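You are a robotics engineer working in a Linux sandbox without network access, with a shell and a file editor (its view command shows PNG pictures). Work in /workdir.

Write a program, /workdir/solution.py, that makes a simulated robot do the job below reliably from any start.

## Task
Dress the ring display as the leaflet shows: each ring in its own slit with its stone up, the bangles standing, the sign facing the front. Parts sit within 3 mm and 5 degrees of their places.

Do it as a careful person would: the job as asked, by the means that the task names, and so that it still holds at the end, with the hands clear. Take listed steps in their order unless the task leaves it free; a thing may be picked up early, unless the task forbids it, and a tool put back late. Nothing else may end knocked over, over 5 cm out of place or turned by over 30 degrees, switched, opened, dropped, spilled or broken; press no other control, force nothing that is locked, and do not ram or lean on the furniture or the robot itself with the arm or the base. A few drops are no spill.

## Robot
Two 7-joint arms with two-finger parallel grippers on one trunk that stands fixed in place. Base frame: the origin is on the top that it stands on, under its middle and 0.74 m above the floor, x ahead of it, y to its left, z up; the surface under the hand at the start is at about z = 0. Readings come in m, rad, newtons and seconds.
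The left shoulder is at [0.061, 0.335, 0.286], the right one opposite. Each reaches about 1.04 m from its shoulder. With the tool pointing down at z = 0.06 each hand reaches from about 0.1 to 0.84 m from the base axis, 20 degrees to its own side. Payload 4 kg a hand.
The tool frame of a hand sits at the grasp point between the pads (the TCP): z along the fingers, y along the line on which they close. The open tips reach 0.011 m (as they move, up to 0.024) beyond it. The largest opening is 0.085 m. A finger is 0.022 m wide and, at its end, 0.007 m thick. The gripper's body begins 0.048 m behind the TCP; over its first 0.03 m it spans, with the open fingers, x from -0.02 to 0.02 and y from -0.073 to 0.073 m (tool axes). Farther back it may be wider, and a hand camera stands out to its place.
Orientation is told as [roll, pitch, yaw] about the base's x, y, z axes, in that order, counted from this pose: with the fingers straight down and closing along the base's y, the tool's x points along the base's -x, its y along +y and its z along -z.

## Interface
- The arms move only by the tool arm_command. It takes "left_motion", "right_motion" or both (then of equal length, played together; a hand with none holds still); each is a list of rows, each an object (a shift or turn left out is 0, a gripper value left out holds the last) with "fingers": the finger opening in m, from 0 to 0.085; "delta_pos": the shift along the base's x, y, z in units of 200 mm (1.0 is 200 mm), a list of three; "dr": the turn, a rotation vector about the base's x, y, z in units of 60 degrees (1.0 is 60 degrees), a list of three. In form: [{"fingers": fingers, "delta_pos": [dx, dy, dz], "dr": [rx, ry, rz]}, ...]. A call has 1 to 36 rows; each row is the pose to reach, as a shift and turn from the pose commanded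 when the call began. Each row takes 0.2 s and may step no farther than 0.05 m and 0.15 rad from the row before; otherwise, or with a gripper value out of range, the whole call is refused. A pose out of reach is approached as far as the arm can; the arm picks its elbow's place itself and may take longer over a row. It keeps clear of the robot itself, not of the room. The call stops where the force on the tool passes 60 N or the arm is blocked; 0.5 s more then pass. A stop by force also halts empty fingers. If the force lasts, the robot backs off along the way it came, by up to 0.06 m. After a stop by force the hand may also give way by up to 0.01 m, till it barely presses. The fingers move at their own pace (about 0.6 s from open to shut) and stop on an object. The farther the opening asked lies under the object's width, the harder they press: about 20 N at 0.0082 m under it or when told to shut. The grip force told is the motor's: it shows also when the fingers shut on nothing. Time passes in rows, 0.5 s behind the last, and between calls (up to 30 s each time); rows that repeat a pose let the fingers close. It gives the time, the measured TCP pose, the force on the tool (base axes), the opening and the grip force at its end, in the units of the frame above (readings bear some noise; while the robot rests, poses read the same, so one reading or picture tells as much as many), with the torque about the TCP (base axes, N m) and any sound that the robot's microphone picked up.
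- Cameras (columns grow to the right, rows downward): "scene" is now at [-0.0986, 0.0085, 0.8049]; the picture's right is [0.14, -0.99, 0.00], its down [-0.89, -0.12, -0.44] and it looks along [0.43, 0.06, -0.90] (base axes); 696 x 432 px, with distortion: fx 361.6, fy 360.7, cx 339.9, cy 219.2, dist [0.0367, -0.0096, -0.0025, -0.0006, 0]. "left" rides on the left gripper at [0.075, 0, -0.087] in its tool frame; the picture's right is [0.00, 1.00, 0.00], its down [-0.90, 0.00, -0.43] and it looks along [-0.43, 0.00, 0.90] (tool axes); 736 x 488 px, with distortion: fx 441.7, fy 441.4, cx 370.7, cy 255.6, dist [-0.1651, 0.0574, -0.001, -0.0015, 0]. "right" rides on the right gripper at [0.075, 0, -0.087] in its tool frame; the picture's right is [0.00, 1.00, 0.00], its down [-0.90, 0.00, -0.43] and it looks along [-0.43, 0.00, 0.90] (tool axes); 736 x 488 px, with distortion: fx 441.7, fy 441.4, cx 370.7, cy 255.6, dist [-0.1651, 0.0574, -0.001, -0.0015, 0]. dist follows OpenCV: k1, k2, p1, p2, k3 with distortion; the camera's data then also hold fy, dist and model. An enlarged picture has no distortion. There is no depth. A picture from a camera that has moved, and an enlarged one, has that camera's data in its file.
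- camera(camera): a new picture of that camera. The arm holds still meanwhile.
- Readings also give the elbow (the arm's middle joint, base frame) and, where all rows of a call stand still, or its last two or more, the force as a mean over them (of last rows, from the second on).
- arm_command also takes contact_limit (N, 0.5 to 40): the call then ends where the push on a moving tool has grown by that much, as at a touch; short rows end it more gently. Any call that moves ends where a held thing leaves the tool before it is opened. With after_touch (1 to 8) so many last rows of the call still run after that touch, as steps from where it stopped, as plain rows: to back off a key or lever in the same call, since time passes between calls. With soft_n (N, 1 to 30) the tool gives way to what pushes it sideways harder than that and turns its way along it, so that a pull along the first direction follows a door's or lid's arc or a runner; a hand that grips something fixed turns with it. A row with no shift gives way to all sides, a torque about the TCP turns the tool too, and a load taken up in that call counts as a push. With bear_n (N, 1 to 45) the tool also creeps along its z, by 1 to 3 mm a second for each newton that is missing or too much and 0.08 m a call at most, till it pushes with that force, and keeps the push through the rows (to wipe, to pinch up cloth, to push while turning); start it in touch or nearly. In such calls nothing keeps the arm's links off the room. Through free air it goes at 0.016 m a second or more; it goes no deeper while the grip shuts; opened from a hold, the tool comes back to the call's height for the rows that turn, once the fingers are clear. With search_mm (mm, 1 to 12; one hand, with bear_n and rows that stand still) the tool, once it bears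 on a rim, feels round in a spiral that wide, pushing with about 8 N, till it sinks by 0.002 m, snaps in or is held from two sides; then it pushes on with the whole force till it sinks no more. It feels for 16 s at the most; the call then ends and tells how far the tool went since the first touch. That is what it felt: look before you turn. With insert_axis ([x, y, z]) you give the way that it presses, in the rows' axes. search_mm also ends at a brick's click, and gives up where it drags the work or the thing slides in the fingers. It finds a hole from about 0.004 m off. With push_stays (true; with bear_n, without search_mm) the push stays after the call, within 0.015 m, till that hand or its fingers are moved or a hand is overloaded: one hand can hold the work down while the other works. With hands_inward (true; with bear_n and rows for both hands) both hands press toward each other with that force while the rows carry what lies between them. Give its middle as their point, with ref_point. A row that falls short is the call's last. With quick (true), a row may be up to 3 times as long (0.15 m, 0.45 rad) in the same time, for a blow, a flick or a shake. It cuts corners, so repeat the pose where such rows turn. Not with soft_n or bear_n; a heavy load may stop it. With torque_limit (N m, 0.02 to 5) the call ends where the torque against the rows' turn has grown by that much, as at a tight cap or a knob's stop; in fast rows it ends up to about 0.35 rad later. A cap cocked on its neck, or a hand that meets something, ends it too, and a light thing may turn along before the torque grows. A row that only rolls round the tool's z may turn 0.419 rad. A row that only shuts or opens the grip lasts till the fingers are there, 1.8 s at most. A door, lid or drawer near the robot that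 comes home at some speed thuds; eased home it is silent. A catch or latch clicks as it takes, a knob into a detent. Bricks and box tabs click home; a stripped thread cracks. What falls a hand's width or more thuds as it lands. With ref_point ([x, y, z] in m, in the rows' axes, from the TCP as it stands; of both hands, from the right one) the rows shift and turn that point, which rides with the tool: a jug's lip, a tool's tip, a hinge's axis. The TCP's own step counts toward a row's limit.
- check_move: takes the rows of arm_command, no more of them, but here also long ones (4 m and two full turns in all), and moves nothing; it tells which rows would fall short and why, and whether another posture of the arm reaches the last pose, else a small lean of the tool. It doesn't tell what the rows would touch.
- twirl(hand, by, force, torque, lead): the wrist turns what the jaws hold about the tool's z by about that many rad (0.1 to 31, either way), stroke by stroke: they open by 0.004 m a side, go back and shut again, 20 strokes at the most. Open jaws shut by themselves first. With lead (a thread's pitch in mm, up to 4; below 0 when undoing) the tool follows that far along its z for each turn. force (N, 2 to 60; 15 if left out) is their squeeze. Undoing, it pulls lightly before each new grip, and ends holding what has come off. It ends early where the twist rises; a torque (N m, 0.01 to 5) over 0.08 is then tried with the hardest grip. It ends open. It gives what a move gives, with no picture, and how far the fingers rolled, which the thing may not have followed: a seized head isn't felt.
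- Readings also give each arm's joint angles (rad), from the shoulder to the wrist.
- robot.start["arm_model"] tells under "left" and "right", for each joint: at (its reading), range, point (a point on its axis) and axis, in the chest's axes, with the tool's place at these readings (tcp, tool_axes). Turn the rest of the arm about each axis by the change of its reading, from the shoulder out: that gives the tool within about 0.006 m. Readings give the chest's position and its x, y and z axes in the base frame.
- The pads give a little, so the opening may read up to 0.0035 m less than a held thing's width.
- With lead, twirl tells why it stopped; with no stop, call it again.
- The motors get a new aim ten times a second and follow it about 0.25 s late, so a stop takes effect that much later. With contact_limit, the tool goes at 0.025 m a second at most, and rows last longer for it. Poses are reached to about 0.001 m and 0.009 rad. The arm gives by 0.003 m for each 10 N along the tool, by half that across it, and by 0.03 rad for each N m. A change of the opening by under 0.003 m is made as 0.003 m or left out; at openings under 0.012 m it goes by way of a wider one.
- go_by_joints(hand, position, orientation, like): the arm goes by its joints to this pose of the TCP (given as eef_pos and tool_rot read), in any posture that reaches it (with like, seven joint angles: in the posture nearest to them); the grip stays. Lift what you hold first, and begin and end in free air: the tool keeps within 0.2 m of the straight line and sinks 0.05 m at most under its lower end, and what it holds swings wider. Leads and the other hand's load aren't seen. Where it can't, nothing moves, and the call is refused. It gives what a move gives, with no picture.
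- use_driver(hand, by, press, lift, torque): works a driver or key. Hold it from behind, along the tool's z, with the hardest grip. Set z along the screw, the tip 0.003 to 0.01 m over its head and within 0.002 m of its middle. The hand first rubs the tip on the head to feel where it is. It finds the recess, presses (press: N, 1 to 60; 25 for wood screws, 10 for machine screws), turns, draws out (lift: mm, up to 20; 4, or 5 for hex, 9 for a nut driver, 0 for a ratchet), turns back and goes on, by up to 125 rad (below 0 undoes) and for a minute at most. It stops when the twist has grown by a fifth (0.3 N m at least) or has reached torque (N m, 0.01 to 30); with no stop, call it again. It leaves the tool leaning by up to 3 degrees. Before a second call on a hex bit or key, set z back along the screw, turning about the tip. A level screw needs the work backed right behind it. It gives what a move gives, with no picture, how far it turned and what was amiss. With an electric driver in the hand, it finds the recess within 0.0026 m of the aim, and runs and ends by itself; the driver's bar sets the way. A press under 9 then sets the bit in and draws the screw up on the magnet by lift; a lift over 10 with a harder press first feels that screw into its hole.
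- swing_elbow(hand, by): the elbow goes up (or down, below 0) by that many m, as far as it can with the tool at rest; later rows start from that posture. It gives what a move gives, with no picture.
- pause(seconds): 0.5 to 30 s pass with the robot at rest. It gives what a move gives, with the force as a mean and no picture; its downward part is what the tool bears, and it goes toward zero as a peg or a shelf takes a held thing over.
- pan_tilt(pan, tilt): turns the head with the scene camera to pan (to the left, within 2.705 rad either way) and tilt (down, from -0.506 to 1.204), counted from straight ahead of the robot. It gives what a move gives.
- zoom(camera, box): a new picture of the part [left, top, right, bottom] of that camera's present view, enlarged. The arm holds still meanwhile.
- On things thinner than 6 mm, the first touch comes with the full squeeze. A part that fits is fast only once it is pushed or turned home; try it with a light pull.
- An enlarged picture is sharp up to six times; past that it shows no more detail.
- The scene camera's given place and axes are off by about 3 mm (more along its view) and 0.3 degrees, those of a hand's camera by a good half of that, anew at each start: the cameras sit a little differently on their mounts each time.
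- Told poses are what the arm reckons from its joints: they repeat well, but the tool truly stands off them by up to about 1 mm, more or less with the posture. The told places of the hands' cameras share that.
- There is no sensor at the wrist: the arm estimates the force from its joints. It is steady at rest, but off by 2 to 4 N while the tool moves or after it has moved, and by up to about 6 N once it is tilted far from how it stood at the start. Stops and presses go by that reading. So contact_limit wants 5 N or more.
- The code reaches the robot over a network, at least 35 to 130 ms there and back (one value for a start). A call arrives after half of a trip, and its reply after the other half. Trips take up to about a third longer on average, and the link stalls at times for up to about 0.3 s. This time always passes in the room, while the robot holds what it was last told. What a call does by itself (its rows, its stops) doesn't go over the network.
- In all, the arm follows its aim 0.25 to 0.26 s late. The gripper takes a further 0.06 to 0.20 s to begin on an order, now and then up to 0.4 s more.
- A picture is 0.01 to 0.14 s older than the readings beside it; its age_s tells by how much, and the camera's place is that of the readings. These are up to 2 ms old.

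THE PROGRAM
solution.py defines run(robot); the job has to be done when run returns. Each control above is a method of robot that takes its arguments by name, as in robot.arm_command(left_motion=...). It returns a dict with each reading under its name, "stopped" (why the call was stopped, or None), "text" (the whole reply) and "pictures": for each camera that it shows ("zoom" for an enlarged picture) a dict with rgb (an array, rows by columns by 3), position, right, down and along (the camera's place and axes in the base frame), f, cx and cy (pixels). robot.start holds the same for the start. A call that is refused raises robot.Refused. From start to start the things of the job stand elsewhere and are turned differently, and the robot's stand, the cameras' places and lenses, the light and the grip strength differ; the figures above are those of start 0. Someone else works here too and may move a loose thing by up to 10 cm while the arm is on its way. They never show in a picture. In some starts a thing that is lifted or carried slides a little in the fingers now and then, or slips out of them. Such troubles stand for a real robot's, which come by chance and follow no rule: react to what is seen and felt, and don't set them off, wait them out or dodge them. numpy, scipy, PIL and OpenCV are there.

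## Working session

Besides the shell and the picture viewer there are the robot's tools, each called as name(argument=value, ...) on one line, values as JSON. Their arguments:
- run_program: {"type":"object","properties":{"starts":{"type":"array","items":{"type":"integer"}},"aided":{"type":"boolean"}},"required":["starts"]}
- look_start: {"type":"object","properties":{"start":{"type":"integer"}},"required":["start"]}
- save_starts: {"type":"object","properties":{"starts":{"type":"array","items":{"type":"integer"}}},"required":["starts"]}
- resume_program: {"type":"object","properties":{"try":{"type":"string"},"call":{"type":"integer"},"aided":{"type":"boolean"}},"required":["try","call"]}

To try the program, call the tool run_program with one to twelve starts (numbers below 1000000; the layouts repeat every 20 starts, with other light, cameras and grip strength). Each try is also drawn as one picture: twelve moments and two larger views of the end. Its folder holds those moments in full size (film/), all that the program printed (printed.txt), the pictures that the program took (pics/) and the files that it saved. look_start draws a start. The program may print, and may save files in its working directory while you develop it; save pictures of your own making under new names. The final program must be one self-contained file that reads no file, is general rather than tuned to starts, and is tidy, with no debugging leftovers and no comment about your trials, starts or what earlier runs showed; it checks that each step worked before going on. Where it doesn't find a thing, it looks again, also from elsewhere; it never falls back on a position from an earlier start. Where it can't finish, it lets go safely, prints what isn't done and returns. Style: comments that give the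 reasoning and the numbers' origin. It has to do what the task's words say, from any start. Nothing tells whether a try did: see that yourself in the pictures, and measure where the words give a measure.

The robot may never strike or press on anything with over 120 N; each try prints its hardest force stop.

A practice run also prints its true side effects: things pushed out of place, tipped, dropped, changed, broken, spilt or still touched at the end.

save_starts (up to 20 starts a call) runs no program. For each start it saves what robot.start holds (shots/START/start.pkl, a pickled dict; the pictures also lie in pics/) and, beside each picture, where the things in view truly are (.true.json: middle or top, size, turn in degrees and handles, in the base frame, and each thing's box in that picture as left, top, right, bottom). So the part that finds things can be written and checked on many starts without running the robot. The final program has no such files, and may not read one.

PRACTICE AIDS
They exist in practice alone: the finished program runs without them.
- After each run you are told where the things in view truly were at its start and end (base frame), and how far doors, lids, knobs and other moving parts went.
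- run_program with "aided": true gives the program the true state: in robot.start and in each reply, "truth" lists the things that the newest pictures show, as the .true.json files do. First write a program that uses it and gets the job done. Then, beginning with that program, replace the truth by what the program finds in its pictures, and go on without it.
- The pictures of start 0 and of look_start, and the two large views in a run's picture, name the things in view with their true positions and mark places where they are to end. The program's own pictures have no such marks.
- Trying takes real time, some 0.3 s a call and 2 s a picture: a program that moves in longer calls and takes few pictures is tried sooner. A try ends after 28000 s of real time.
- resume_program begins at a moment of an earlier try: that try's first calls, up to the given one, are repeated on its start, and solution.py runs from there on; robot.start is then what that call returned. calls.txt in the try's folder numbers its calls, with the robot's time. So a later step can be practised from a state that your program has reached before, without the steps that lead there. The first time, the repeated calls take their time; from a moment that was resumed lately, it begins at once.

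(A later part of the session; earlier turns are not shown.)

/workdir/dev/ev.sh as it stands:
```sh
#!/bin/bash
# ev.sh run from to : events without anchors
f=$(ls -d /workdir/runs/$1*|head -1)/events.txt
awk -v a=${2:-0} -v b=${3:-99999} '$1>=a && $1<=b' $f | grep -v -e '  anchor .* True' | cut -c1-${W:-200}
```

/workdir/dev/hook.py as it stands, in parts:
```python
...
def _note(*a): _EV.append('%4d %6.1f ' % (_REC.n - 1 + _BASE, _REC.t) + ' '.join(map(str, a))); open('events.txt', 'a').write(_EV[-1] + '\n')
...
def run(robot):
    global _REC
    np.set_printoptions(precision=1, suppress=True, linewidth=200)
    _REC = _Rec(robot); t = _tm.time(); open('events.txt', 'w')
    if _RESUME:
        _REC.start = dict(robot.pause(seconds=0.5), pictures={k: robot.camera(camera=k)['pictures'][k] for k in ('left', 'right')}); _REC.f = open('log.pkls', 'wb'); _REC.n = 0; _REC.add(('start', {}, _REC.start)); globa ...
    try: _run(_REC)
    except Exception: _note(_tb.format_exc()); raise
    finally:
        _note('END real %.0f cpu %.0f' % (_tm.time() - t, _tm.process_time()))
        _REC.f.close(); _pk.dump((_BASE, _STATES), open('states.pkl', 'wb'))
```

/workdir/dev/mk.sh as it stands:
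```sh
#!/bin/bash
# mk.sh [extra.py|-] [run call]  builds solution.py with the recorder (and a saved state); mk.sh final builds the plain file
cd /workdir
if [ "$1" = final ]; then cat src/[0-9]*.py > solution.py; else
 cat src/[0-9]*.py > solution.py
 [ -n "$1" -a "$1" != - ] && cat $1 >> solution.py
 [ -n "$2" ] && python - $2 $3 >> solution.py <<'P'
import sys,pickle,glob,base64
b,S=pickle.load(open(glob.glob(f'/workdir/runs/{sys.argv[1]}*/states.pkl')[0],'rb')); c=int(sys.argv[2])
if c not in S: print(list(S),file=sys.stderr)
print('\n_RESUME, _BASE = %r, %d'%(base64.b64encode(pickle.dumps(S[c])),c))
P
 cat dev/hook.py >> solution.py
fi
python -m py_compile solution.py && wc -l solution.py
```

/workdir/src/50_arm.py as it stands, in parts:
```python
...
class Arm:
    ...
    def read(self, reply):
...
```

run_program(starts=[0,21,22,23], aided=true)

```text
start 0: the program crashed; ended at 59 s after 34 calls; force stops 0; side effects: none; picture: runs/022_start0/film.png
truly, at the start (base frame, m): empty ring frame middle [0.266, 0.194, 0.019], turned -92.0 degrees; slotted ring pad middle [0.413, 0.147, 0.017], turned -36.0 degrees; empty ring frame middle [0.19, 0.286, 0.019], turned -49.0 degrees; slotted ring pad middle [0.378, 0.318, 0.018], turned -4.0 degrees; white pearl cocktail ring middle [0.219, -0.25, 0.03], turned -90.0 degrees; pink cocktail ring middle [0.191, -0.185, 0.029], turned -90.0 degrees; red cocktail ring middle [0.275, -0.25, 0.029], turned -90.0 degrees; orange cocktail ring middle [0.247, -0.185, 0.029], turned -90.0 degrees; blue cocktail ring middle [0.191, -0.25, 0.029], turned -90.0 degrees; green cocktail ring middle [0.275, -0.185, 0.029], turned -90.0 degrees; purple cocktail ring middle [0.247, -0.25, 0.029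], turned -90.0 degrees; black cocktail ring middle [0.219, -0.185, 0.029], turned -90.0 degrees; slotted bangle block middle [0.39, -0.321, 0.022], turned -134.0 degrees; round gold display bangle middle [0.369, -0.205, 0.045], turned -90.0 degrees; round silver display bangle middle [0.331, -0.205, 0.045], turned -90.0 degrees; new season sign middle [0.385, 0.04, 0.047], turned -90.0 degrees
truly, at the end (base frame, m): empty ring frame middle [0.266, 0.194, 0.019], turned -92.0 degrees; slotted ring pad middle [0.413, 0.147, 0.017], turned -36.0 degrees; empty ring frame middle [0.19, 0.286, 0.019], turned -49.0 degrees; slotted ring pad middle [0.378, 0.318, 0.018], turned -4.0 degrees; white pearl cocktail ring middle [0.219, -0.25, 0.03], turned -90.0 degrees; pink cocktail ring middle [0.191, -0.185, 0.029], turned -90.0 degrees; red cocktail ring middle [0.275, -0.25, 0.029], turned -90.0 degrees; orange cocktail ring middle [0.247, -0.185, 0.029], turned -90.0 degrees; blue cocktail ring middle [0.191, -0.25, 0.029], turned -90.0 degrees; green cocktail ring middle [0.275, -0.185, 0.029], turned -90.0 degrees; purple cocktail ring middle [0.247, -0.25, 0.029], turned -90.0 degrees; black cocktail ring middle [0.219, -0.185, 0.029], turned -90.0 degrees; slotted bangle block middle [0.39, -0.321, 0.022], turned -134.0 degrees; round gold display bangle middle [0.369, -0.205, 0.045], turned -90.0 degrees; round silver display bangle middle [0.331, -0.205, 0.045], turned -90.0 degrees; new season sign middle [0.385, 0.04, 0.047], turned -90.0 degrees
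Traceback (most recent call last):
  File "solution.py", line 1876, in run
    try: _run(_REC)
         ~~~~^^^^^^
  File "solution.py", line 1780, in run
    Job(robot).run()
    ~~~~~~~~~~~~~~^^
  File "solution.py", line 1808, in g
    try: r = f(self, *a, **k)
             ~^^^^^^^^^^^^^^^
  File "solution.py", line 1772, in run
    self.work()
    ~~~~~~~~~^^
  File "solution.py", line 1750, in work
    self.step(part)
    ~~~~~~~~~^^^^^^
  File "solution.py", line 1808, in g
    try: r = f(self, *a, **k)
             ~^^^^^^^^^^^^^^^
  File "solution.py", line 1808, in g
    try: r = f(self, *a, **k)
             ~^^^^^^^^^^^^^^^
  File "solution.py", line 1745, in step
    self.take(part, self.planner.plan(part))
    ~~~~~~~~~^^^^^^^^^^^^^^^^^^^^^^^^^^^^^^^
  File "solution.py", line 1663, in take
    grip = self.approach(arm, part, plan.grip)
  File "solution.py", line 1627, in approach
    self.see(arm, part, views, 3, 7 * DEG)
    ~~~~~~~~^^^^^^^^^^^^^^^^^^^^^^^^^^^^^^
  File "solution.py", line 1813, in g
    m = after(self, r, b, *a, **k)
  File "solution.py", line 1840, in <lambda>
    _wrap(Job, 'see', before=lambda s, *a: len(_FITS), after=lambda s, r, b, arm, p, vs, *a: '  see %s %s %s m%.2f %s%s %s' % (p.name, _sh(p.pose), _mine(p, len(_FITS) - b), max(p.match(v, p.pose) for v in vs), 'DONE ' * p.done, _rel(p), _tr(p)))
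                                                                                                                                                                                                                   ~~~~~~~~^~~~~~~~
TypeError: can't multiply sequence by non-int of type 'numpy.bool'

start 21: the program crashed; ended at 60 s after 34 calls; force stops 0; side effects: none; picture: runs/022_start21/film.png
truly, at the start (base frame, m): empty ring frame middle [0.23, 0.09, 0.019], turned -90.0 degrees; slotted ring pad middle [0.394, 0.085, 0.018], turned 57.0 degrees; empty ring frame middle [0.157, 0.161, 0.017], turned 89.0 degrees; slotted ring pad middle [0.44, 0.189, 0.014], turned 75.0 degrees; white pearl cocktail ring middle [0.219, -0.35, 0.03], turned -90.0 degrees; red cocktail ring middle [0.275, -0.35, 0.029], turned -90.0 degrees; blue cocktail ring middle [0.191, -0.35, 0.029], turned -90.0 degrees; green cocktail ring middle [0.275, -0.285, 0.029], turned -90.0 degrees; black cocktail ring middle [0.219, -0.285, 0.029], turned -90.0 degrees; slotted bangle block middle [0.324, -0.42, 0.022], turned 30.0 degrees; round gold display bangle middle [0.369, -0.305, 0.045], turned -90.0 degrees; round silver display bangle middle [0.331, -0.305, 0.045], turned -90.0 degrees; new season sign middle [0.385, -0.06, 0.047], turned -90.0 degrees; ring display leaflet middle [0.565, -0.137, 0.133], turned -90.0 degrees; pink polishing cloth middle [0.341, -0.584, 0.039], its own corners [[0.388, -0.507, 0.016], [0.348, -0.57, 0.005], [0.377, -0.686, 0.063], [0.296, -0.541, 0.041]], 23% lying open; cloth basket middle [0.423, -0.6, 0.04], turned -90.0 degrees
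truly, at the end (base frame, m): empty ring frame middle [0.23, 0.09, 0.019], turned -90.0 degrees; slotted ring pad middle [0.394, 0.085, 0.018], turned 57.0 degrees; empty ring frame middle [0.157, 0.161, 0.017], turned 89.0 degrees; slotted ring pad middle [0.44, 0.189, 0.014], turned 75.0 degrees; pink cocktail ring middle [0.191, -0.285, 0.029], turned -90.0 degrees; orange cocktail ring middle [0.247, -0.285, 0.029], turned -90.0 degrees; blue cocktail ring middle [0.191, -0.35, 0.029], turned -90.0 degrees; green cocktail ring middle [0.275, -0.285, 0.029], turned -90.0 degrees; black cocktail ring middle [0.219, -0.285, 0.029], turned -90.0 degrees; slotted bangle block middle [0.324, -0.42, 0.022], turned 30.0 degrees; round gold display bangle middle [0.369, -0.305, 0.045], turned -90.0 degrees; round silver display bangle middle [0.331, -0.305, 0.045], turned -90.0 degrees; new season sign middle [0.385, -0.06, 0.047], turned -90.0 degrees; display deck middle [0.268, -0.1, 0.023], turned -90.0 degrees; ring display board middle [0.288, -0.1, 0.014], turned -90.0 degrees
Traceback (most recent call last):
  File "solution.py", line 1876, in run
    try: _run(_REC)
         ~~~~^^^^^^
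  File "solution.py", line 1780, in run
    Job(robot).run()
    ~~~~~~~~~~~~~~^^
  File "solution.py", line 1808, in g
    try: r = f(self, *a, **k)
             ~^^^^^^^^^^^^^^^
  File "solution.py", line 1772, in run
    self.work()
    ~~~~~~~~~^^
  File "solution.py", line 1750, in work
    self.step(part)
    ~~~~~~~~~^^^^^^
  File "solution.py", line 1808, in g
    try: r = f(self, *a, **k)
             ~^^^^^^^^^^^^^^^
  File "solution.py", line 1808, in g
    try: r = f(self, *a, **k)
             ~^^^^^^^^^^^^^^^
  File "solution.py", line 1745, in step
    self.take(part, self.planner.plan(part))
    ~~~~~~~~~^^^^^^^^^^^^^^^^^^^^^^^^^^^^^^^
  File "solution.py", line 1663, in take
    grip = self.approach(arm, part, plan.grip)
  File "solution.py", line 1627, in approach
    self.see(arm, part, views, 3, 7 * DEG)
    ~~~~~~~~^^^^^^^^^^^^^^^^^^^^^^^^^^^^^^
  File "solution.py", line 1813, in g
    m = after(self, r, b, *a, **k)
  File "solution.py", line 1840, in <lambda>
    _wrap(Job, 'see', before=lambda s, *a: len(_FITS), after=lambda s, r, b, arm, p, vs, *a: '  see %s %s %s m%.2f %s%s %s' % (p.name, _sh(p.pose), _mine(p, len(_FITS) - b), max(p.match(v, p.pose) for v in vs), 'DONE ' * p.done, _rel(p), _tr(p)))
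                                                                                                                                                                                                                   ~~~~~~~~^~~~~~~~
TypeError: can't multiply sequence by non-int of type 'numpy.bool'

start 22: the program crashed; ended at 56 s after 34 calls; force stops 0; side effects: none; picture: runs/022_start22/film.png
truly, at the start (base frame, m): empty ring frame middle [0.171, 0.25, 0.019], turned -66.0 degrees; slotted ring pad middle [0.397, 0.235, 0.018], turned 26.0 degrees; empty ring frame middle [0.23, 0.325, 0.019], turned -90.0 degrees; slotted ring pad middle [0.308, 0.406, 0.017], turned -76.0 degrees; pink cocktail ring middle [0.191, -0.135, 0.029], turned -90.0 degrees; orange cocktail ring middle [0.247, -0.135, 0.029], turned -90.0 degrees; blue cocktail ring middle [0.191, -0.2, 0.029], turned -90.0 degrees; purple cocktail ring middle [0.247, -0.2, 0.029], turned -90.0 degrees; slotted bangle block middle [0.42, -0.264, 0.02], turned 101.0 degrees; round gold display bangle middle [0.369, -0.155, 0.045], turned -90.0 degrees; round silver display bangle middle [0.331, -0.155, 0.045], turned -90.0 degrees; new season sign middle [0.385, 0.09, 0.047], turned -90.0 degrees; ring display leaflet middle [0.575, 0.101, 0.133], turned -89.0 degrees; display deck middle [0.268, 0.05, 0.023], turned -90.0 degrees; ring display board middle [0.288, 0.05, 0.014], turned -90.0 degrees; pink polishing cloth middle [0.341, -0.434, 0.039], its own corners [[0.388, -0.357, 0.016], [0.348, -0.42, 0.005], [0.377, -0.536, 0.063], [0.296, -0.391, 0.041]], 23% lying open
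truly, at the end (base frame, m): empty ring frame middle [0.171, 0.25, 0.019], turned -66.0 degrees; slotted ring pad middle [0.397, 0.235, 0.018], turned 26.0 degrees; empty ring frame middle [0.23, 0.325, 0.019], turned -90.0 degrees; slotted ring pad middle [0.308, 0.406, 0.017], turned -76.0 degrees; pink cocktail ring middle [0.191, -0.135, 0.029], turned -90.0 degrees; orange cocktail ring middle [0.247, -0.135, 0.029], turned -90.0 degrees; black cocktail ring middle [0.219, -0.135, 0.029], turned -90.0 degrees; slotted bangle block middle [0.42, -0.264, 0.02], turned 101.0 degrees; round gold display bangle middle [0.369, -0.155, 0.045], turned -90.0 degrees; round silver display bangle middle [0.331, -0.155, 0.045], turned -90.0 degrees; new season sign middle [0.385, 0.09, 0.047], turned -90.0 degrees; display deck middle [0.268, 0.05, 0.023], turned -90.0 degrees; ring display board middle [0.288, 0.05, 0.014], turned -90.0 degrees; ring display leaflet middle [0.575, 0.101, 0.133], turned -89.0 degrees
Traceback (most recent call last):
  File "solution.py", line 1876, in run
    try: _run(_REC)
         ~~~~^^^^^^
  File "solution.py", line 1780, in run
    Job(robot).run()
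    ~~~~~~~~~~~~~~^^
  File "solution.py", line 1808, in g
    try: r = f(self, *a, **k)
             ~^^^^^^^^^^^^^^^
  File "solution.py", line 1772, in run
    self.work()
    ~~~~~~~~~^^
  File "solution.py", line 1750, in work
    self.step(part)
    ~~~~~~~~~^^^^^^
  File "solution.py", line 1808, in g
    try: r = f(self, *a, **k)
             ~^^^^^^^^^^^^^^^
  File "solution.py", line 1808, in g
    try: r = f(self, *a, **k)
             ~^^^^^^^^^^^^^^^
  File "solution.py", line 1745, in step
    self.take(part, self.planner.plan(part))
    ~~~~~~~~~^^^^^^^^^^^^^^^^^^^^^^^^^^^^^^^
  File "solution.py", line 1663, in take
    grip = self.approach(arm, part, plan.grip)
  File "solution.py", line 1627, in approach
    self.see(arm, part, views, 3, 7 * DEG)
    ~~~~~~~~^^^^^^^^^^^^^^^^^^^^^^^^^^^^^^
  File "solution.py", line 1813, in g
    m = after(self, r, b, *a, **k)
  File "solution.py", line 1840, in <lambda>
    _wrap(Job, 'see', before=lambda s, *a: len(_FITS), after=lambda s, r, b, arm, p, vs, *a: '  see %s %s %s m%.2f %s%s %s' % (p.name, _sh(p.pose), _mine(p, len(_FITS) - b), max(p.match(v, p.pose) for v in vs), 'DONE ' * p.done, _rel(p), _tr(p)))
                                                                                                                                                                                                                   ~~~~~~~~^~~~~~~~
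TypeError: can't multiply sequence by non-int of type 'numpy.bool'

start 23: the program crashed; ended at 58 s after 34 calls; force stops 0; side effects: none; picture: runs/022_start23/film.png
truly, at the start (base frame, m): empty ring frame middle [0.23, 0.19, 0.019], turned -90.0 degrees; slotted ring pad middle [0.348, 0.19, 0.018], turned -90.0 degrees; empty ring frame middle [0.186, 0.284, 0.019], turned 169.0 degrees; slotted ring pad middle [0.302, 0.294, 0.018], turned 28.0 degrees; white pearl cocktail ring middle [0.219, -0.25, 0.03], turned -90.0 degrees; pink cocktail ring middle [0.191, -0.185, 0.029], turned -90.0 degrees; red cocktail ring middle [0.275, -0.25, 0.029], turned -90.0 degrees; orange cocktail ring middle [0.247, -0.185, 0.029], turned -90.0 degrees; blue cocktail ring middle [0.191, -0.25, 0.029], turned -90.0 degrees; green cocktail ring middle [0.275, -0.185, 0.029], turned -90.0 degrees; purple cocktail ring middle [0.247, -0.25, 0.029], turned -90.0 degrees; black cocktail ring middle [0.219, -0.185, 0.029], turned -90.0 degrees; slotted bangle block middle [0.414, -0.294, 0.021], turned 160.0 degrees; round gold display bangle middle [0.369, -0.205, 0.045], turned -90.0 degrees; round silver display bangle middle [0.331, -0.205, 0.045], turned -90.0 degrees; new season sign middle [0.385, 0.04, 0.048], turned -90.0 degrees
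truly, at the end (base frame, m): empty ring frame middle [0.23, 0.19, 0.019], turned -90.0 degrees; slotted ring pad middle [0.348, 0.19, 0.018], turned -90.0 degrees; empty ring frame middle [0.186, 0.284, 0.019], turned 169.0 degrees; slotted ring pad middle [0.302, 0.294, 0.018], turned 28.0 degrees; white pearl cocktail ring middle [0.219, -0.25, 0.03], turned -90.0 degrees; pink cocktail ring middle [0.191, -0.185, 0.029], turned -90.0 degrees; red cocktail ring middle [0.275, -0.25, 0.029], turned -90.0 degrees; orange cocktail ring middle [0.247, -0.185, 0.029], turned -90.0 degrees; blue cocktail ring middle [0.191, -0.25, 0.029], turned -90.0 degrees; green cocktail ring middle [0.275, -0.185, 0.029], turned -90.0 degrees; purple cocktail ring middle [0.247, -0.25, 0.029], turned -90.0 degrees; black cocktail ring middle [0.219, -0.185, 0.029], turned -90.0 degrees; slotted bangle block middle [0.414, -0.294, 0.021], turned 160.0 degrees; round gold display bangle middle [0.369, -0.205, 0.045], turned -90.0 degrees; round silver display bangle middle [0.331, -0.205, 0.045], turned -90.0 degrees; new season sign middle [0.385, 0.04, 0.048], turned -90.0 degrees
Traceback (most recent call last):
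  File "solution.py", line 1876, in run
    try: _run(_REC)
         ~~~~^^^^^^
  File "solution.py", line 1780, in run
    Job(robot).run()
    ~~~~~~~~~~~~~~^^
  File "solution.py", line 1808, in g
    try: r = f(self, *a, **k)
             ~^^^^^^^^^^^^^^^
  File "solution.py", line 1772, in run
    self.work()
    ~~~~~~~~~^^
  File "solution.py", line 1750, in work
    self.step(part)
    ~~~~~~~~~^^^^^^
  File "solution.py", line 1808, in g
    try: r = f(self, *a, **k)
             ~^^^^^^^^^^^^^^^
  File "solution.py", line 1808, in g
    try: r = f(self, *a, **k)
             ~^^^^^^^^^^^^^^^
  File "solution.py", line 1745, in step
    self.take(part, self.planner.plan(part))
    ~~~~~~~~~^^^^^^^^^^^^^^^^^^^^^^^^^^^^^^^
  File "solution.py", line 1663, in take
    grip = self.approach(arm, part, plan.grip)
  File "solution.py", line 1627, in approach
    self.see(arm, part, views, 3, 7 * DEG)
    ~~~~~~~~^^^^^^^^^^^^^^^^^^^^^^^^^^^^^^
  File "solution.py", line 1813, in g
    m = after(self, r, b, *a, **k)
  File "solution.py", line 1840, in <lambda>
    _wrap(Job, 'see', before=lambda s, *a: len(_FITS), after=lambda s, r, b, arm, p, vs, *a: '  see %s %s %s m%.2f %s%s %s' % (p.name, _sh(p.pose), _mine(p, len(_FITS) - b), max(p.match(v, p.pose) for v in vs), 'DONE ' * p.done, _rel(p), _tr(p)))
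                                                                                                                                                                                                                   ~~~~~~~~^~~~~~~~
TypeError: can't multiply sequence by non-int of type 'numpy.bool'
```

```bash
cd /workdir; python - <<'E'
s=open('dev/hook.py').read()
s=s.replace("'DONE ' * p.done","'DONE ' * int(p.done)")
s=s.replace("""            m = after(self, r, b, *a, **k)
""","""            try: m = after(self, r, b, *a, **k)
            except Exception as e: m = 'HOOK ' + name + ' ' + repr(e)
""")
s=s.replace("except Exception: _note(_tb.format_exc()); raise","except Exception as e: _note(_tb.format_exc()); print('CRASH', repr(e))")
open('dev/hook.py','w').write(s)
E
dev/mk.sh -; dev/ev.sh 022_start0 | head -20
```

```text
1881 solution.py
  15   13.4 SURVEY (272.4 1.0 24.1|0.0 0.0 -0.1) frame (194.5 286.9 17.9|0.2 -0.4 40.6); frame (270.4 194.6 17.8|0.5 0.1 177.4); pad (417.5 147.6 16.1|9.1 6.4 55.8); pad (382.6 318.8 17.3|-0.2 -0.7 86
  21   35.8   calibrate left q0.80 c1.00 s0.50 [ 75.5   1.5 -87.1]
  29   51.5   calibrate right q0.84 c1.00 s0.54 [ 75.1   2.1 -88.6]
  29   51.5 TAKE frame (194.5 286.9 17.9|0.2 -0.4 40.6) right w45 c0.0 tool (194.5 286.7 39.1|-0.2 0.4 -139.4) -> (258.5 84.0 49.7|0.0 0.0 179.9) 
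  34   58.7   anchor right False q0.27 c0.02 s0.01 bias [ 4.2  0.9 -0.3]
  34   58.7 Traceback (most recent call last):
  34   58.7 END real 104 cpu 19
```

run_program(starts=[0,21,22], aided=true)

```text
start 0: the program ran to its end; ended at 1589 s after 1169 calls; force stops 0; side effects: rd sign is still touched; picture: runs/023_start0/film.png
truly, at the start (base frame, m): empty ring frame middle [0.266, 0.194, 0.019], turned -92.0 degrees; slotted ring pad middle [0.413, 0.147, 0.017], turned -36.0 degrees; empty ring frame middle [0.19, 0.286, 0.019], turned -49.0 degrees; slotted ring pad middle [0.378, 0.318, 0.018], turned -4.0 degrees; white pearl cocktail ring middle [0.219, -0.25, 0.03], turned -90.0 degrees; pink cocktail ring middle [0.191, -0.185, 0.029], turned -90.0 degrees; red cocktail ring middle [0.275, -0.25, 0.029], turned -90.0 degrees; orange cocktail ring middle [0.247, -0.185, 0.029], turned -90.0 degrees; blue cocktail ring middle [0.191, -0.25, 0.029], turned -90.0 degrees; green cocktail ring middle [0.275, -0.185, 0.029], turned -90.0 degrees; purple cocktail ring middle [0.247, -0.25, 0.029], turned -90.0 degrees; black cocktail ring middle [0.219, -0.185, 0.029], turned -90.0 degrees; slotted bangle block middle [0.39, -0.321, 0.022], turned -134.0 degrees; round gold display bangle middle [0.369, -0.205, 0.045], turned -90.0 degrees; round silver display bangle middle [0.331, -0.205, 0.045], turned -90.0 degrees; new season sign middle [0.385, 0.04, 0.047], turned -90.0 degrees
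truly, at the end (base frame, m): empty ring frame middle [0.254, 0.017, 0.03], turned -90.0 degrees; slotted ring pad middle [0.254, 0.084, 0.033], turned -89.0 degrees; empty ring frame middle [0.254, 0.084, 0.03], turned -90.0 degrees; slotted ring pad middle [0.254, 0.017, 0.033], turned -91.0 degrees; white pearl cocktail ring middle [0.29, 0.051, 0.045], turned -111.0 degrees; pink cocktail ring middle [0.265, 0.084, 0.046], turned 91.0 degrees; red cocktail ring middle [0.244, 0.084, 0.046], turned 90.0 degrees; orange cocktail ring middle [0.222, 0.084, 0.046], turned -89.0 degrees; blue cocktail ring middle [0.286, 0.016, 0.046], turned 89.0 degrees; green cocktail ring middle [0.264, 0.016, 0.046], turned 89.0 degrees; purple cocktail ring middle [0.243, 0.017, 0.046], turned 89.0 degrees; black cocktail ring middle [0.222, 0.017, 0.046], turned -92.0 degrees; slotted bangle block middle [0.254, -0.068, 0.033], turned -90.0 degrees; round gold display bangle middle [0.369, -0.205, 0.045], turned -90.0 degrees; round silver display bangle middle [0.331, -0.205, 0.045], turned -90.0 degrees; new season sign middle [0.355, 0.07, 0.161], turned 1.0 degrees
 measured one.
Trying again: the gold bangle is not to be found.
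Trying again: the silver bangle is not where it was.
Trying again: the left arm stopped short: stopped in row 17 (left hand): the arm was blocked; the commanded pose is now the measured one.
Trying again: the left arm stopped short: stopped in row 2 (left hand): the arm was blocked (upper arm on something outside); the commanded pose is now the measured one.
Trying again: the left arm stopped short: stopped in row 2 (left hand): the arm was blocked (upper arm on something outside); the commanded pose is now the measured one.
Trying again: the left arm stopped short: stopped in row 2 (left hand): the arm was blocked; the commanded pose is now the measured one.
Trying again: the left arm stopped short: stopped in row 2 (left hand): the arm was blocked; the commanded pose is now the measured one.
Trying again: the silver bangle is not where it was.
Trying again: the sign is not where it was.
Trying again: the sign is not where it was.
Trying again: the right arm stopped short: out of reach.
Trying again: the right arm stopped short: out of reach.
Trying again: the left arm stopped short: out of reach.
Trying again: the sign is not where it was.
Trying again: the left arm stopped short: out of reach.
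Trying again: no grip or no way for the pearl ring.
Trying again: no grip or no way for the pearl ring.
Trying again: no grip or no way for the pearl ring.
Trying again: no grip or no way for the pearl ring.
Trying again: no grip or no way for the pearl ring.
Trying again: no grip or no way for the pearl ring.
Trying again: no grip or no way for the pearl ring.
Trying again: the gold bangle is not to be found.
Trying again: the silver bangle is not where it was.
Trying again: the silver bangle is not where it was.
Trying again: the silver bangle is not where it was.
Trying again: the silver bangle is not where it was.
Trying again: the silver bangle is not where it was.
Trying again: the silver bangle is not where it was.
Trying again: the silver bangle is not where it was.
Trying again: the left arm stopped short: out of reach.
Trying again: the left arm stopped short: out of reach.
Trying again: the sign is not where it was.
Trying again: the sign is not where it was.
Trying again: the sign is not where it was.
Trying again: the sign is not where it was.
Trying again: the sign is not where it was.
Trying again: the sign is not where it was.
CRASH TypeError("'NoneType' object is not subscriptable")

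start 21: the program ran to its end; ended at 886 s after 745 calls; force stops 0; side effects: none; picture: runs/023_start21/film.png
truly, at the start (base frame, m): empty ring frame middle [0.23, 0.09, 0.019], turned -90.0 degrees; slotted ring pad middle [0.394, 0.085, 0.018], turned 57.0 degrees; empty ring frame middle [0.157, 0.161, 0.017], turned 89.0 degrees; slotted ring pad middle [0.44, 0.189, 0.014], turned 75.0 degrees; white pearl cocktail ring middle [0.219, -0.35, 0.03], turned -90.0 degrees; red cocktail ring middle [0.275, -0.35, 0.029], turned -90.0 degrees; blue cocktail ring middle [0.191, -0.35, 0.029], turned -90.0 degrees; green cocktail ring middle [0.275, -0.285, 0.029], turned -90.0 degrees; black cocktail ring middle [0.219, -0.285, 0.029], turned -90.0 degrees; slotted bangle block middle [0.324, -0.42, 0.022], turned 30.0 degrees; round gold display bangle middle [0.369, -0.305, 0.045], turned -90.0 degrees; round silver display bangle middle [0.331, -0.305, 0.045], turned -90.0 degrees; new season sign middle [0.385, -0.06, 0.047], turned -90.0 degrees; ring display leaflet middle [0.565, -0.137, 0.133], turned -90.0 degrees; pink polishing cloth middle [0.341, -0.584, 0.039], its own corners [[0.388, -0.507, 0.016], [0.348, -0.57, 0.005], [0.377, -0.686, 0.063], [0.296, -0.541, 0.041]], 23% lying open; cloth basket middle [0.423, -0.6, 0.04], turned -90.0 degrees
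truly, at the end (base frame, m): empty ring frame middle [0.255, -0.08, 0.03], turned -90.0 degrees; slotted ring pad middle [0.254, -0.013, 0.033], turned 91.0 degrees; empty ring frame middle [0.254, -0.013, 0.03], turned -89.0 degrees; slotted ring pad middle [0.255, -0.08, 0.033], turned 90.0 degrees; white pearl cocktail ring middle [0.222, -0.014, 0.047], turned 90.0 degrees; pink cocktail ring middle [0.243, -0.013, 0.046], turned -88.0 degrees; red cocktail ring middle [0.264, -0.013, 0.046], turned -89.0 degrees; orange cocktail ring middle [0.285, -0.013, 0.046], turned -90.0 degrees; blue cocktail ring middle [0.192, -0.345, 0.029], turned -90.0 degrees; green cocktail ring middle [0.244, -0.08, 0.046], turned 89.0 degrees; purple cocktail ring middle [0.265, -0.08, 0.046], turned 90.0 degrees; black cocktail ring middle [0.287, -0.08, 0.046], turned -90.0 degrees; slotted bangle block middle [0.255, -0.164, 0.033], turned 90.0 degrees; round gold display bangle middle [0.37, -0.3, 0.045], turned -90.0 degrees; round silver display bangle middle [0.332, -0.3, 0.045], turned -90.0 degrees; new season sign middle [0.382, -0.055, 0.048], turned -90.0 degrees
 something outside); the commanded pose is now the measured one.
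Trying again: the left arm stopped short: stopped in row 3 (left hand): the arm was blocked (upper arm on something outside); the commanded pose is now the measured one.
Trying again: the left arm stopped short: stopped in row 2 (left hand): the arm was blocked (upper arm on something outside); the commanded pose is now the measured one.
Trying again: the left arm stopped short: stopped in row 2 (left hand): the arm was blocked (upper arm on something outside); the commanded pose is now the measured one.
Trying again: the left arm stopped short: stopped in row 2 (left hand): the arm was blocked (upper arm on something outside); the commanded pose is now the measured one.
Trying again: the left arm stopped short: stopped in row 3 (left hand): the arm was blocked (upper arm on something outside); the commanded pose is now the measured one.
Trying again: the left arm stopped short: stopped in row 2 (left hand): the arm was blocked (upper arm on something outside); the commanded pose is now the measured one.
Trying again: the left arm stopped short: stopped in row 2 (left hand): the arm was blocked (upper arm on something outside); the commanded pose is now the measured one.
Trying again: the left arm stopped short: stopped in row 2 (left hand): the arm was blocked (upper arm on something outside); the commanded pose is now the measured one.
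Trying again: the left arm stopped short: stopped in row 2 (left hand): the arm was blocked (upper arm on something outside); the commanded pose is now the measured one.
Trying again: the left arm stopped short: stopped in row 3 (left hand): the arm was blocked (upper arm on something outside); the commanded pose is now the measured one.
Trying again: the left arm stopped short: stopped in row 2 (left hand): the arm was blocked (upper arm on something outside); the commanded pose is now the measured one.
Trying again: the left arm stopped short: stopped in row 2 (left hand): the arm was blocked (upper arm on something outside); the commanded pose is now the measured one.
Trying again: the left arm stopped short: stopped in row 2 (left hand): the arm was blocked (upper arm on something outside); the commanded pose is now the measured one.
Trying again: the left arm stopped short: stopped in row 2 (left hand): the arm was blocked (upper arm on something outside); the commanded pose is now the measured one.
Not done: blue ring, gold bangle, silver bangle, sign.

start 22: the program ran to its end; ended at 1209 s after 1222 calls; force stops 0; side effects: rd sign is still touched; picture: runs/023_start22/film.png
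truly, at the start (base frame, m): empty ring frame middle [0.171, 0.25, 0.019], turned -66.0 degrees; slotted ring pad middle [0.397, 0.235, 0.018], turned 26.0 degrees; empty ring frame middle [0.23, 0.325, 0.019], turned -90.0 degrees; slotted ring pad middle [0.308, 0.406, 0.017], turned -76.0 degrees; pink cocktail ring middle [0.191, -0.135, 0.029], turned -90.0 degrees; orange cocktail ring middle [0.247, -0.135, 0.029], turned -90.0 degrees; blue cocktail ring middle [0.191, -0.2, 0.029], turned -90.0 degrees; purple cocktail ring middle [0.247, -0.2, 0.029], turned -90.0 degrees; slotted bangle block middle [0.42, -0.264, 0.02], turned 101.0 degrees; round gold display bangle middle [0.369, -0.155, 0.045], turned -90.0 degrees; round silver display bangle middle [0.331, -0.155, 0.045], turned -90.0 degrees; new season sign middle [0.385, 0.09, 0.047], turned -90.0 degrees; ring display leaflet middle [0.575, 0.101, 0.133], turned -89.0 degrees; display deck middle [0.268, 0.05, 0.023], turned -90.0 degrees; ring display board middle [0.288, 0.05, 0.014], turned -90.0 degrees; pink polishing cloth middle [0.341, -0.434, 0.039], its own corners [[0.388, -0.357, 0.016], [0.348, -0.42, 0.005], [0.377, -0.536, 0.063], [0.296, -0.391, 0.041]], 23% lying open
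truly, at the end (base frame, m): empty ring frame middle [0.271, 0.071, 0.03], turned -94.0 degrees; slotted ring pad middle [0.271, 0.072, 0.033], turned -94.0 degrees; empty ring frame middle [0.229, 0.312, 0.019], turned -60.0 degrees; slotted ring pad middle [0.31, 0.391, 0.015], turned -72.0 degrees; white pearl cocktail ring middle [0.268, 0.038, 0.029], turned 125.0 degrees; pink cocktail ring middle [0.282, 0.074, 0.044], turned 101.0 degrees; red cocktail ring middle [0.268, 0.102, 0.033], turned -105.0 degrees; orange cocktail ring middle [0.239, 0.077, 0.044], turned 86.0 degrees; blue cocktail ring middle [0.192, -0.222, 0.029], turned -90.0 degrees; green cocktail ring middle [0.276, -0.157, 0.029], turned -90.0 degrees; purple cocktail ring middle [0.248, -0.222, 0.029], turned -90.0 degrees; black cocktail ring middle [0.22, -0.157, 0.029], turned -90.0 degrees; slotted bangle block middle [0.263, -0.08, 0.033], turned 86.0 degrees; round gold display bangle middle [0.37, -0.178, 0.045], turned -90.0 degrees; round silver display bangle middle [0.332, -0.178, 0.045], turned -90.0 degrees; new season sign middle [0.264, -0.46, 0.426], turned 86.0 degrees
for the sign.
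Trying again: no grip or no way for the sign.
Trying again: no grip or no way for the sign.
Trying again: no grip or no way for the sign.
Trying again: the deck is not to be seen.
Trying again: the deck is not to be seen.
Trying again: the deck is not to be seen.
Trying again: the deck is not to be seen.
Trying again: the deck is not to be seen.
Trying again: the deck is not to be seen.
Trying again: the deck is not to be seen.
Trying again: no grip or no way for the pink ring.
Trying again: no grip or no way for the pink ring.
Trying again: no grip or no way for the pink ring.
Trying again: no grip or no way for the pink ring.
Trying again: no grip or no way for the pink ring.
Trying again: no grip or no way for the pink ring.
Trying again: no grip or no way for the pink ring.
Trying again: the deck is not to be seen.
Trying again: the deck is not to be seen.
Trying again: the deck is not to be seen.
Trying again: the deck is not to be seen.
Trying again: the deck is not to be seen.
Trying again: the deck is not to be seen.
Trying again: the deck is not to be seen.
Trying again: the deck is not to be seen.
Trying again: the deck is not to be seen.
Trying again: the deck is not to be seen.
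Trying again: the deck is not to be seen.
Trying again: the deck is not to be seen.
Trying again: the deck is not to be seen.
Trying again: the deck is not to be seen.
Trying again: no grip or no way for the sign.
Trying again: no grip or no way for the sign.
Trying again: no grip or no way for the sign.
Trying again: no grip or no way for the sign.
Trying again: no grip or no way for the sign.
Trying again: no grip or no way for the sign.
Trying again: no grip or no way for the sign.
Trying again: the deck is not to be seen.
Trying again: the deck is not to be seen.
Trying again: the deck is not to be seen.
Trying again: the deck is not to be seen.
Trying again: the deck is not to be seen.
Trying again: the deck is not to be seen.
Trying again: the deck is not to be seen.
Trying again: the deck is not to be seen.
Trying again: the deck is not to be seen.
Trying again: the deck is not to be seen.
Trying again: the deck is not to be seen.
Trying again: the deck is not to be seen.
Trying again: the deck is not to be seen.
Trying again: the deck is not to be seen.
Trying again: the deck is not to be seen.
Trying again: the deck is not to be seen.
Not done: frame, pad, pink ring, black ring, purple ring, green ring, blue ring, gold bangle, silver bangle, sign.
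```

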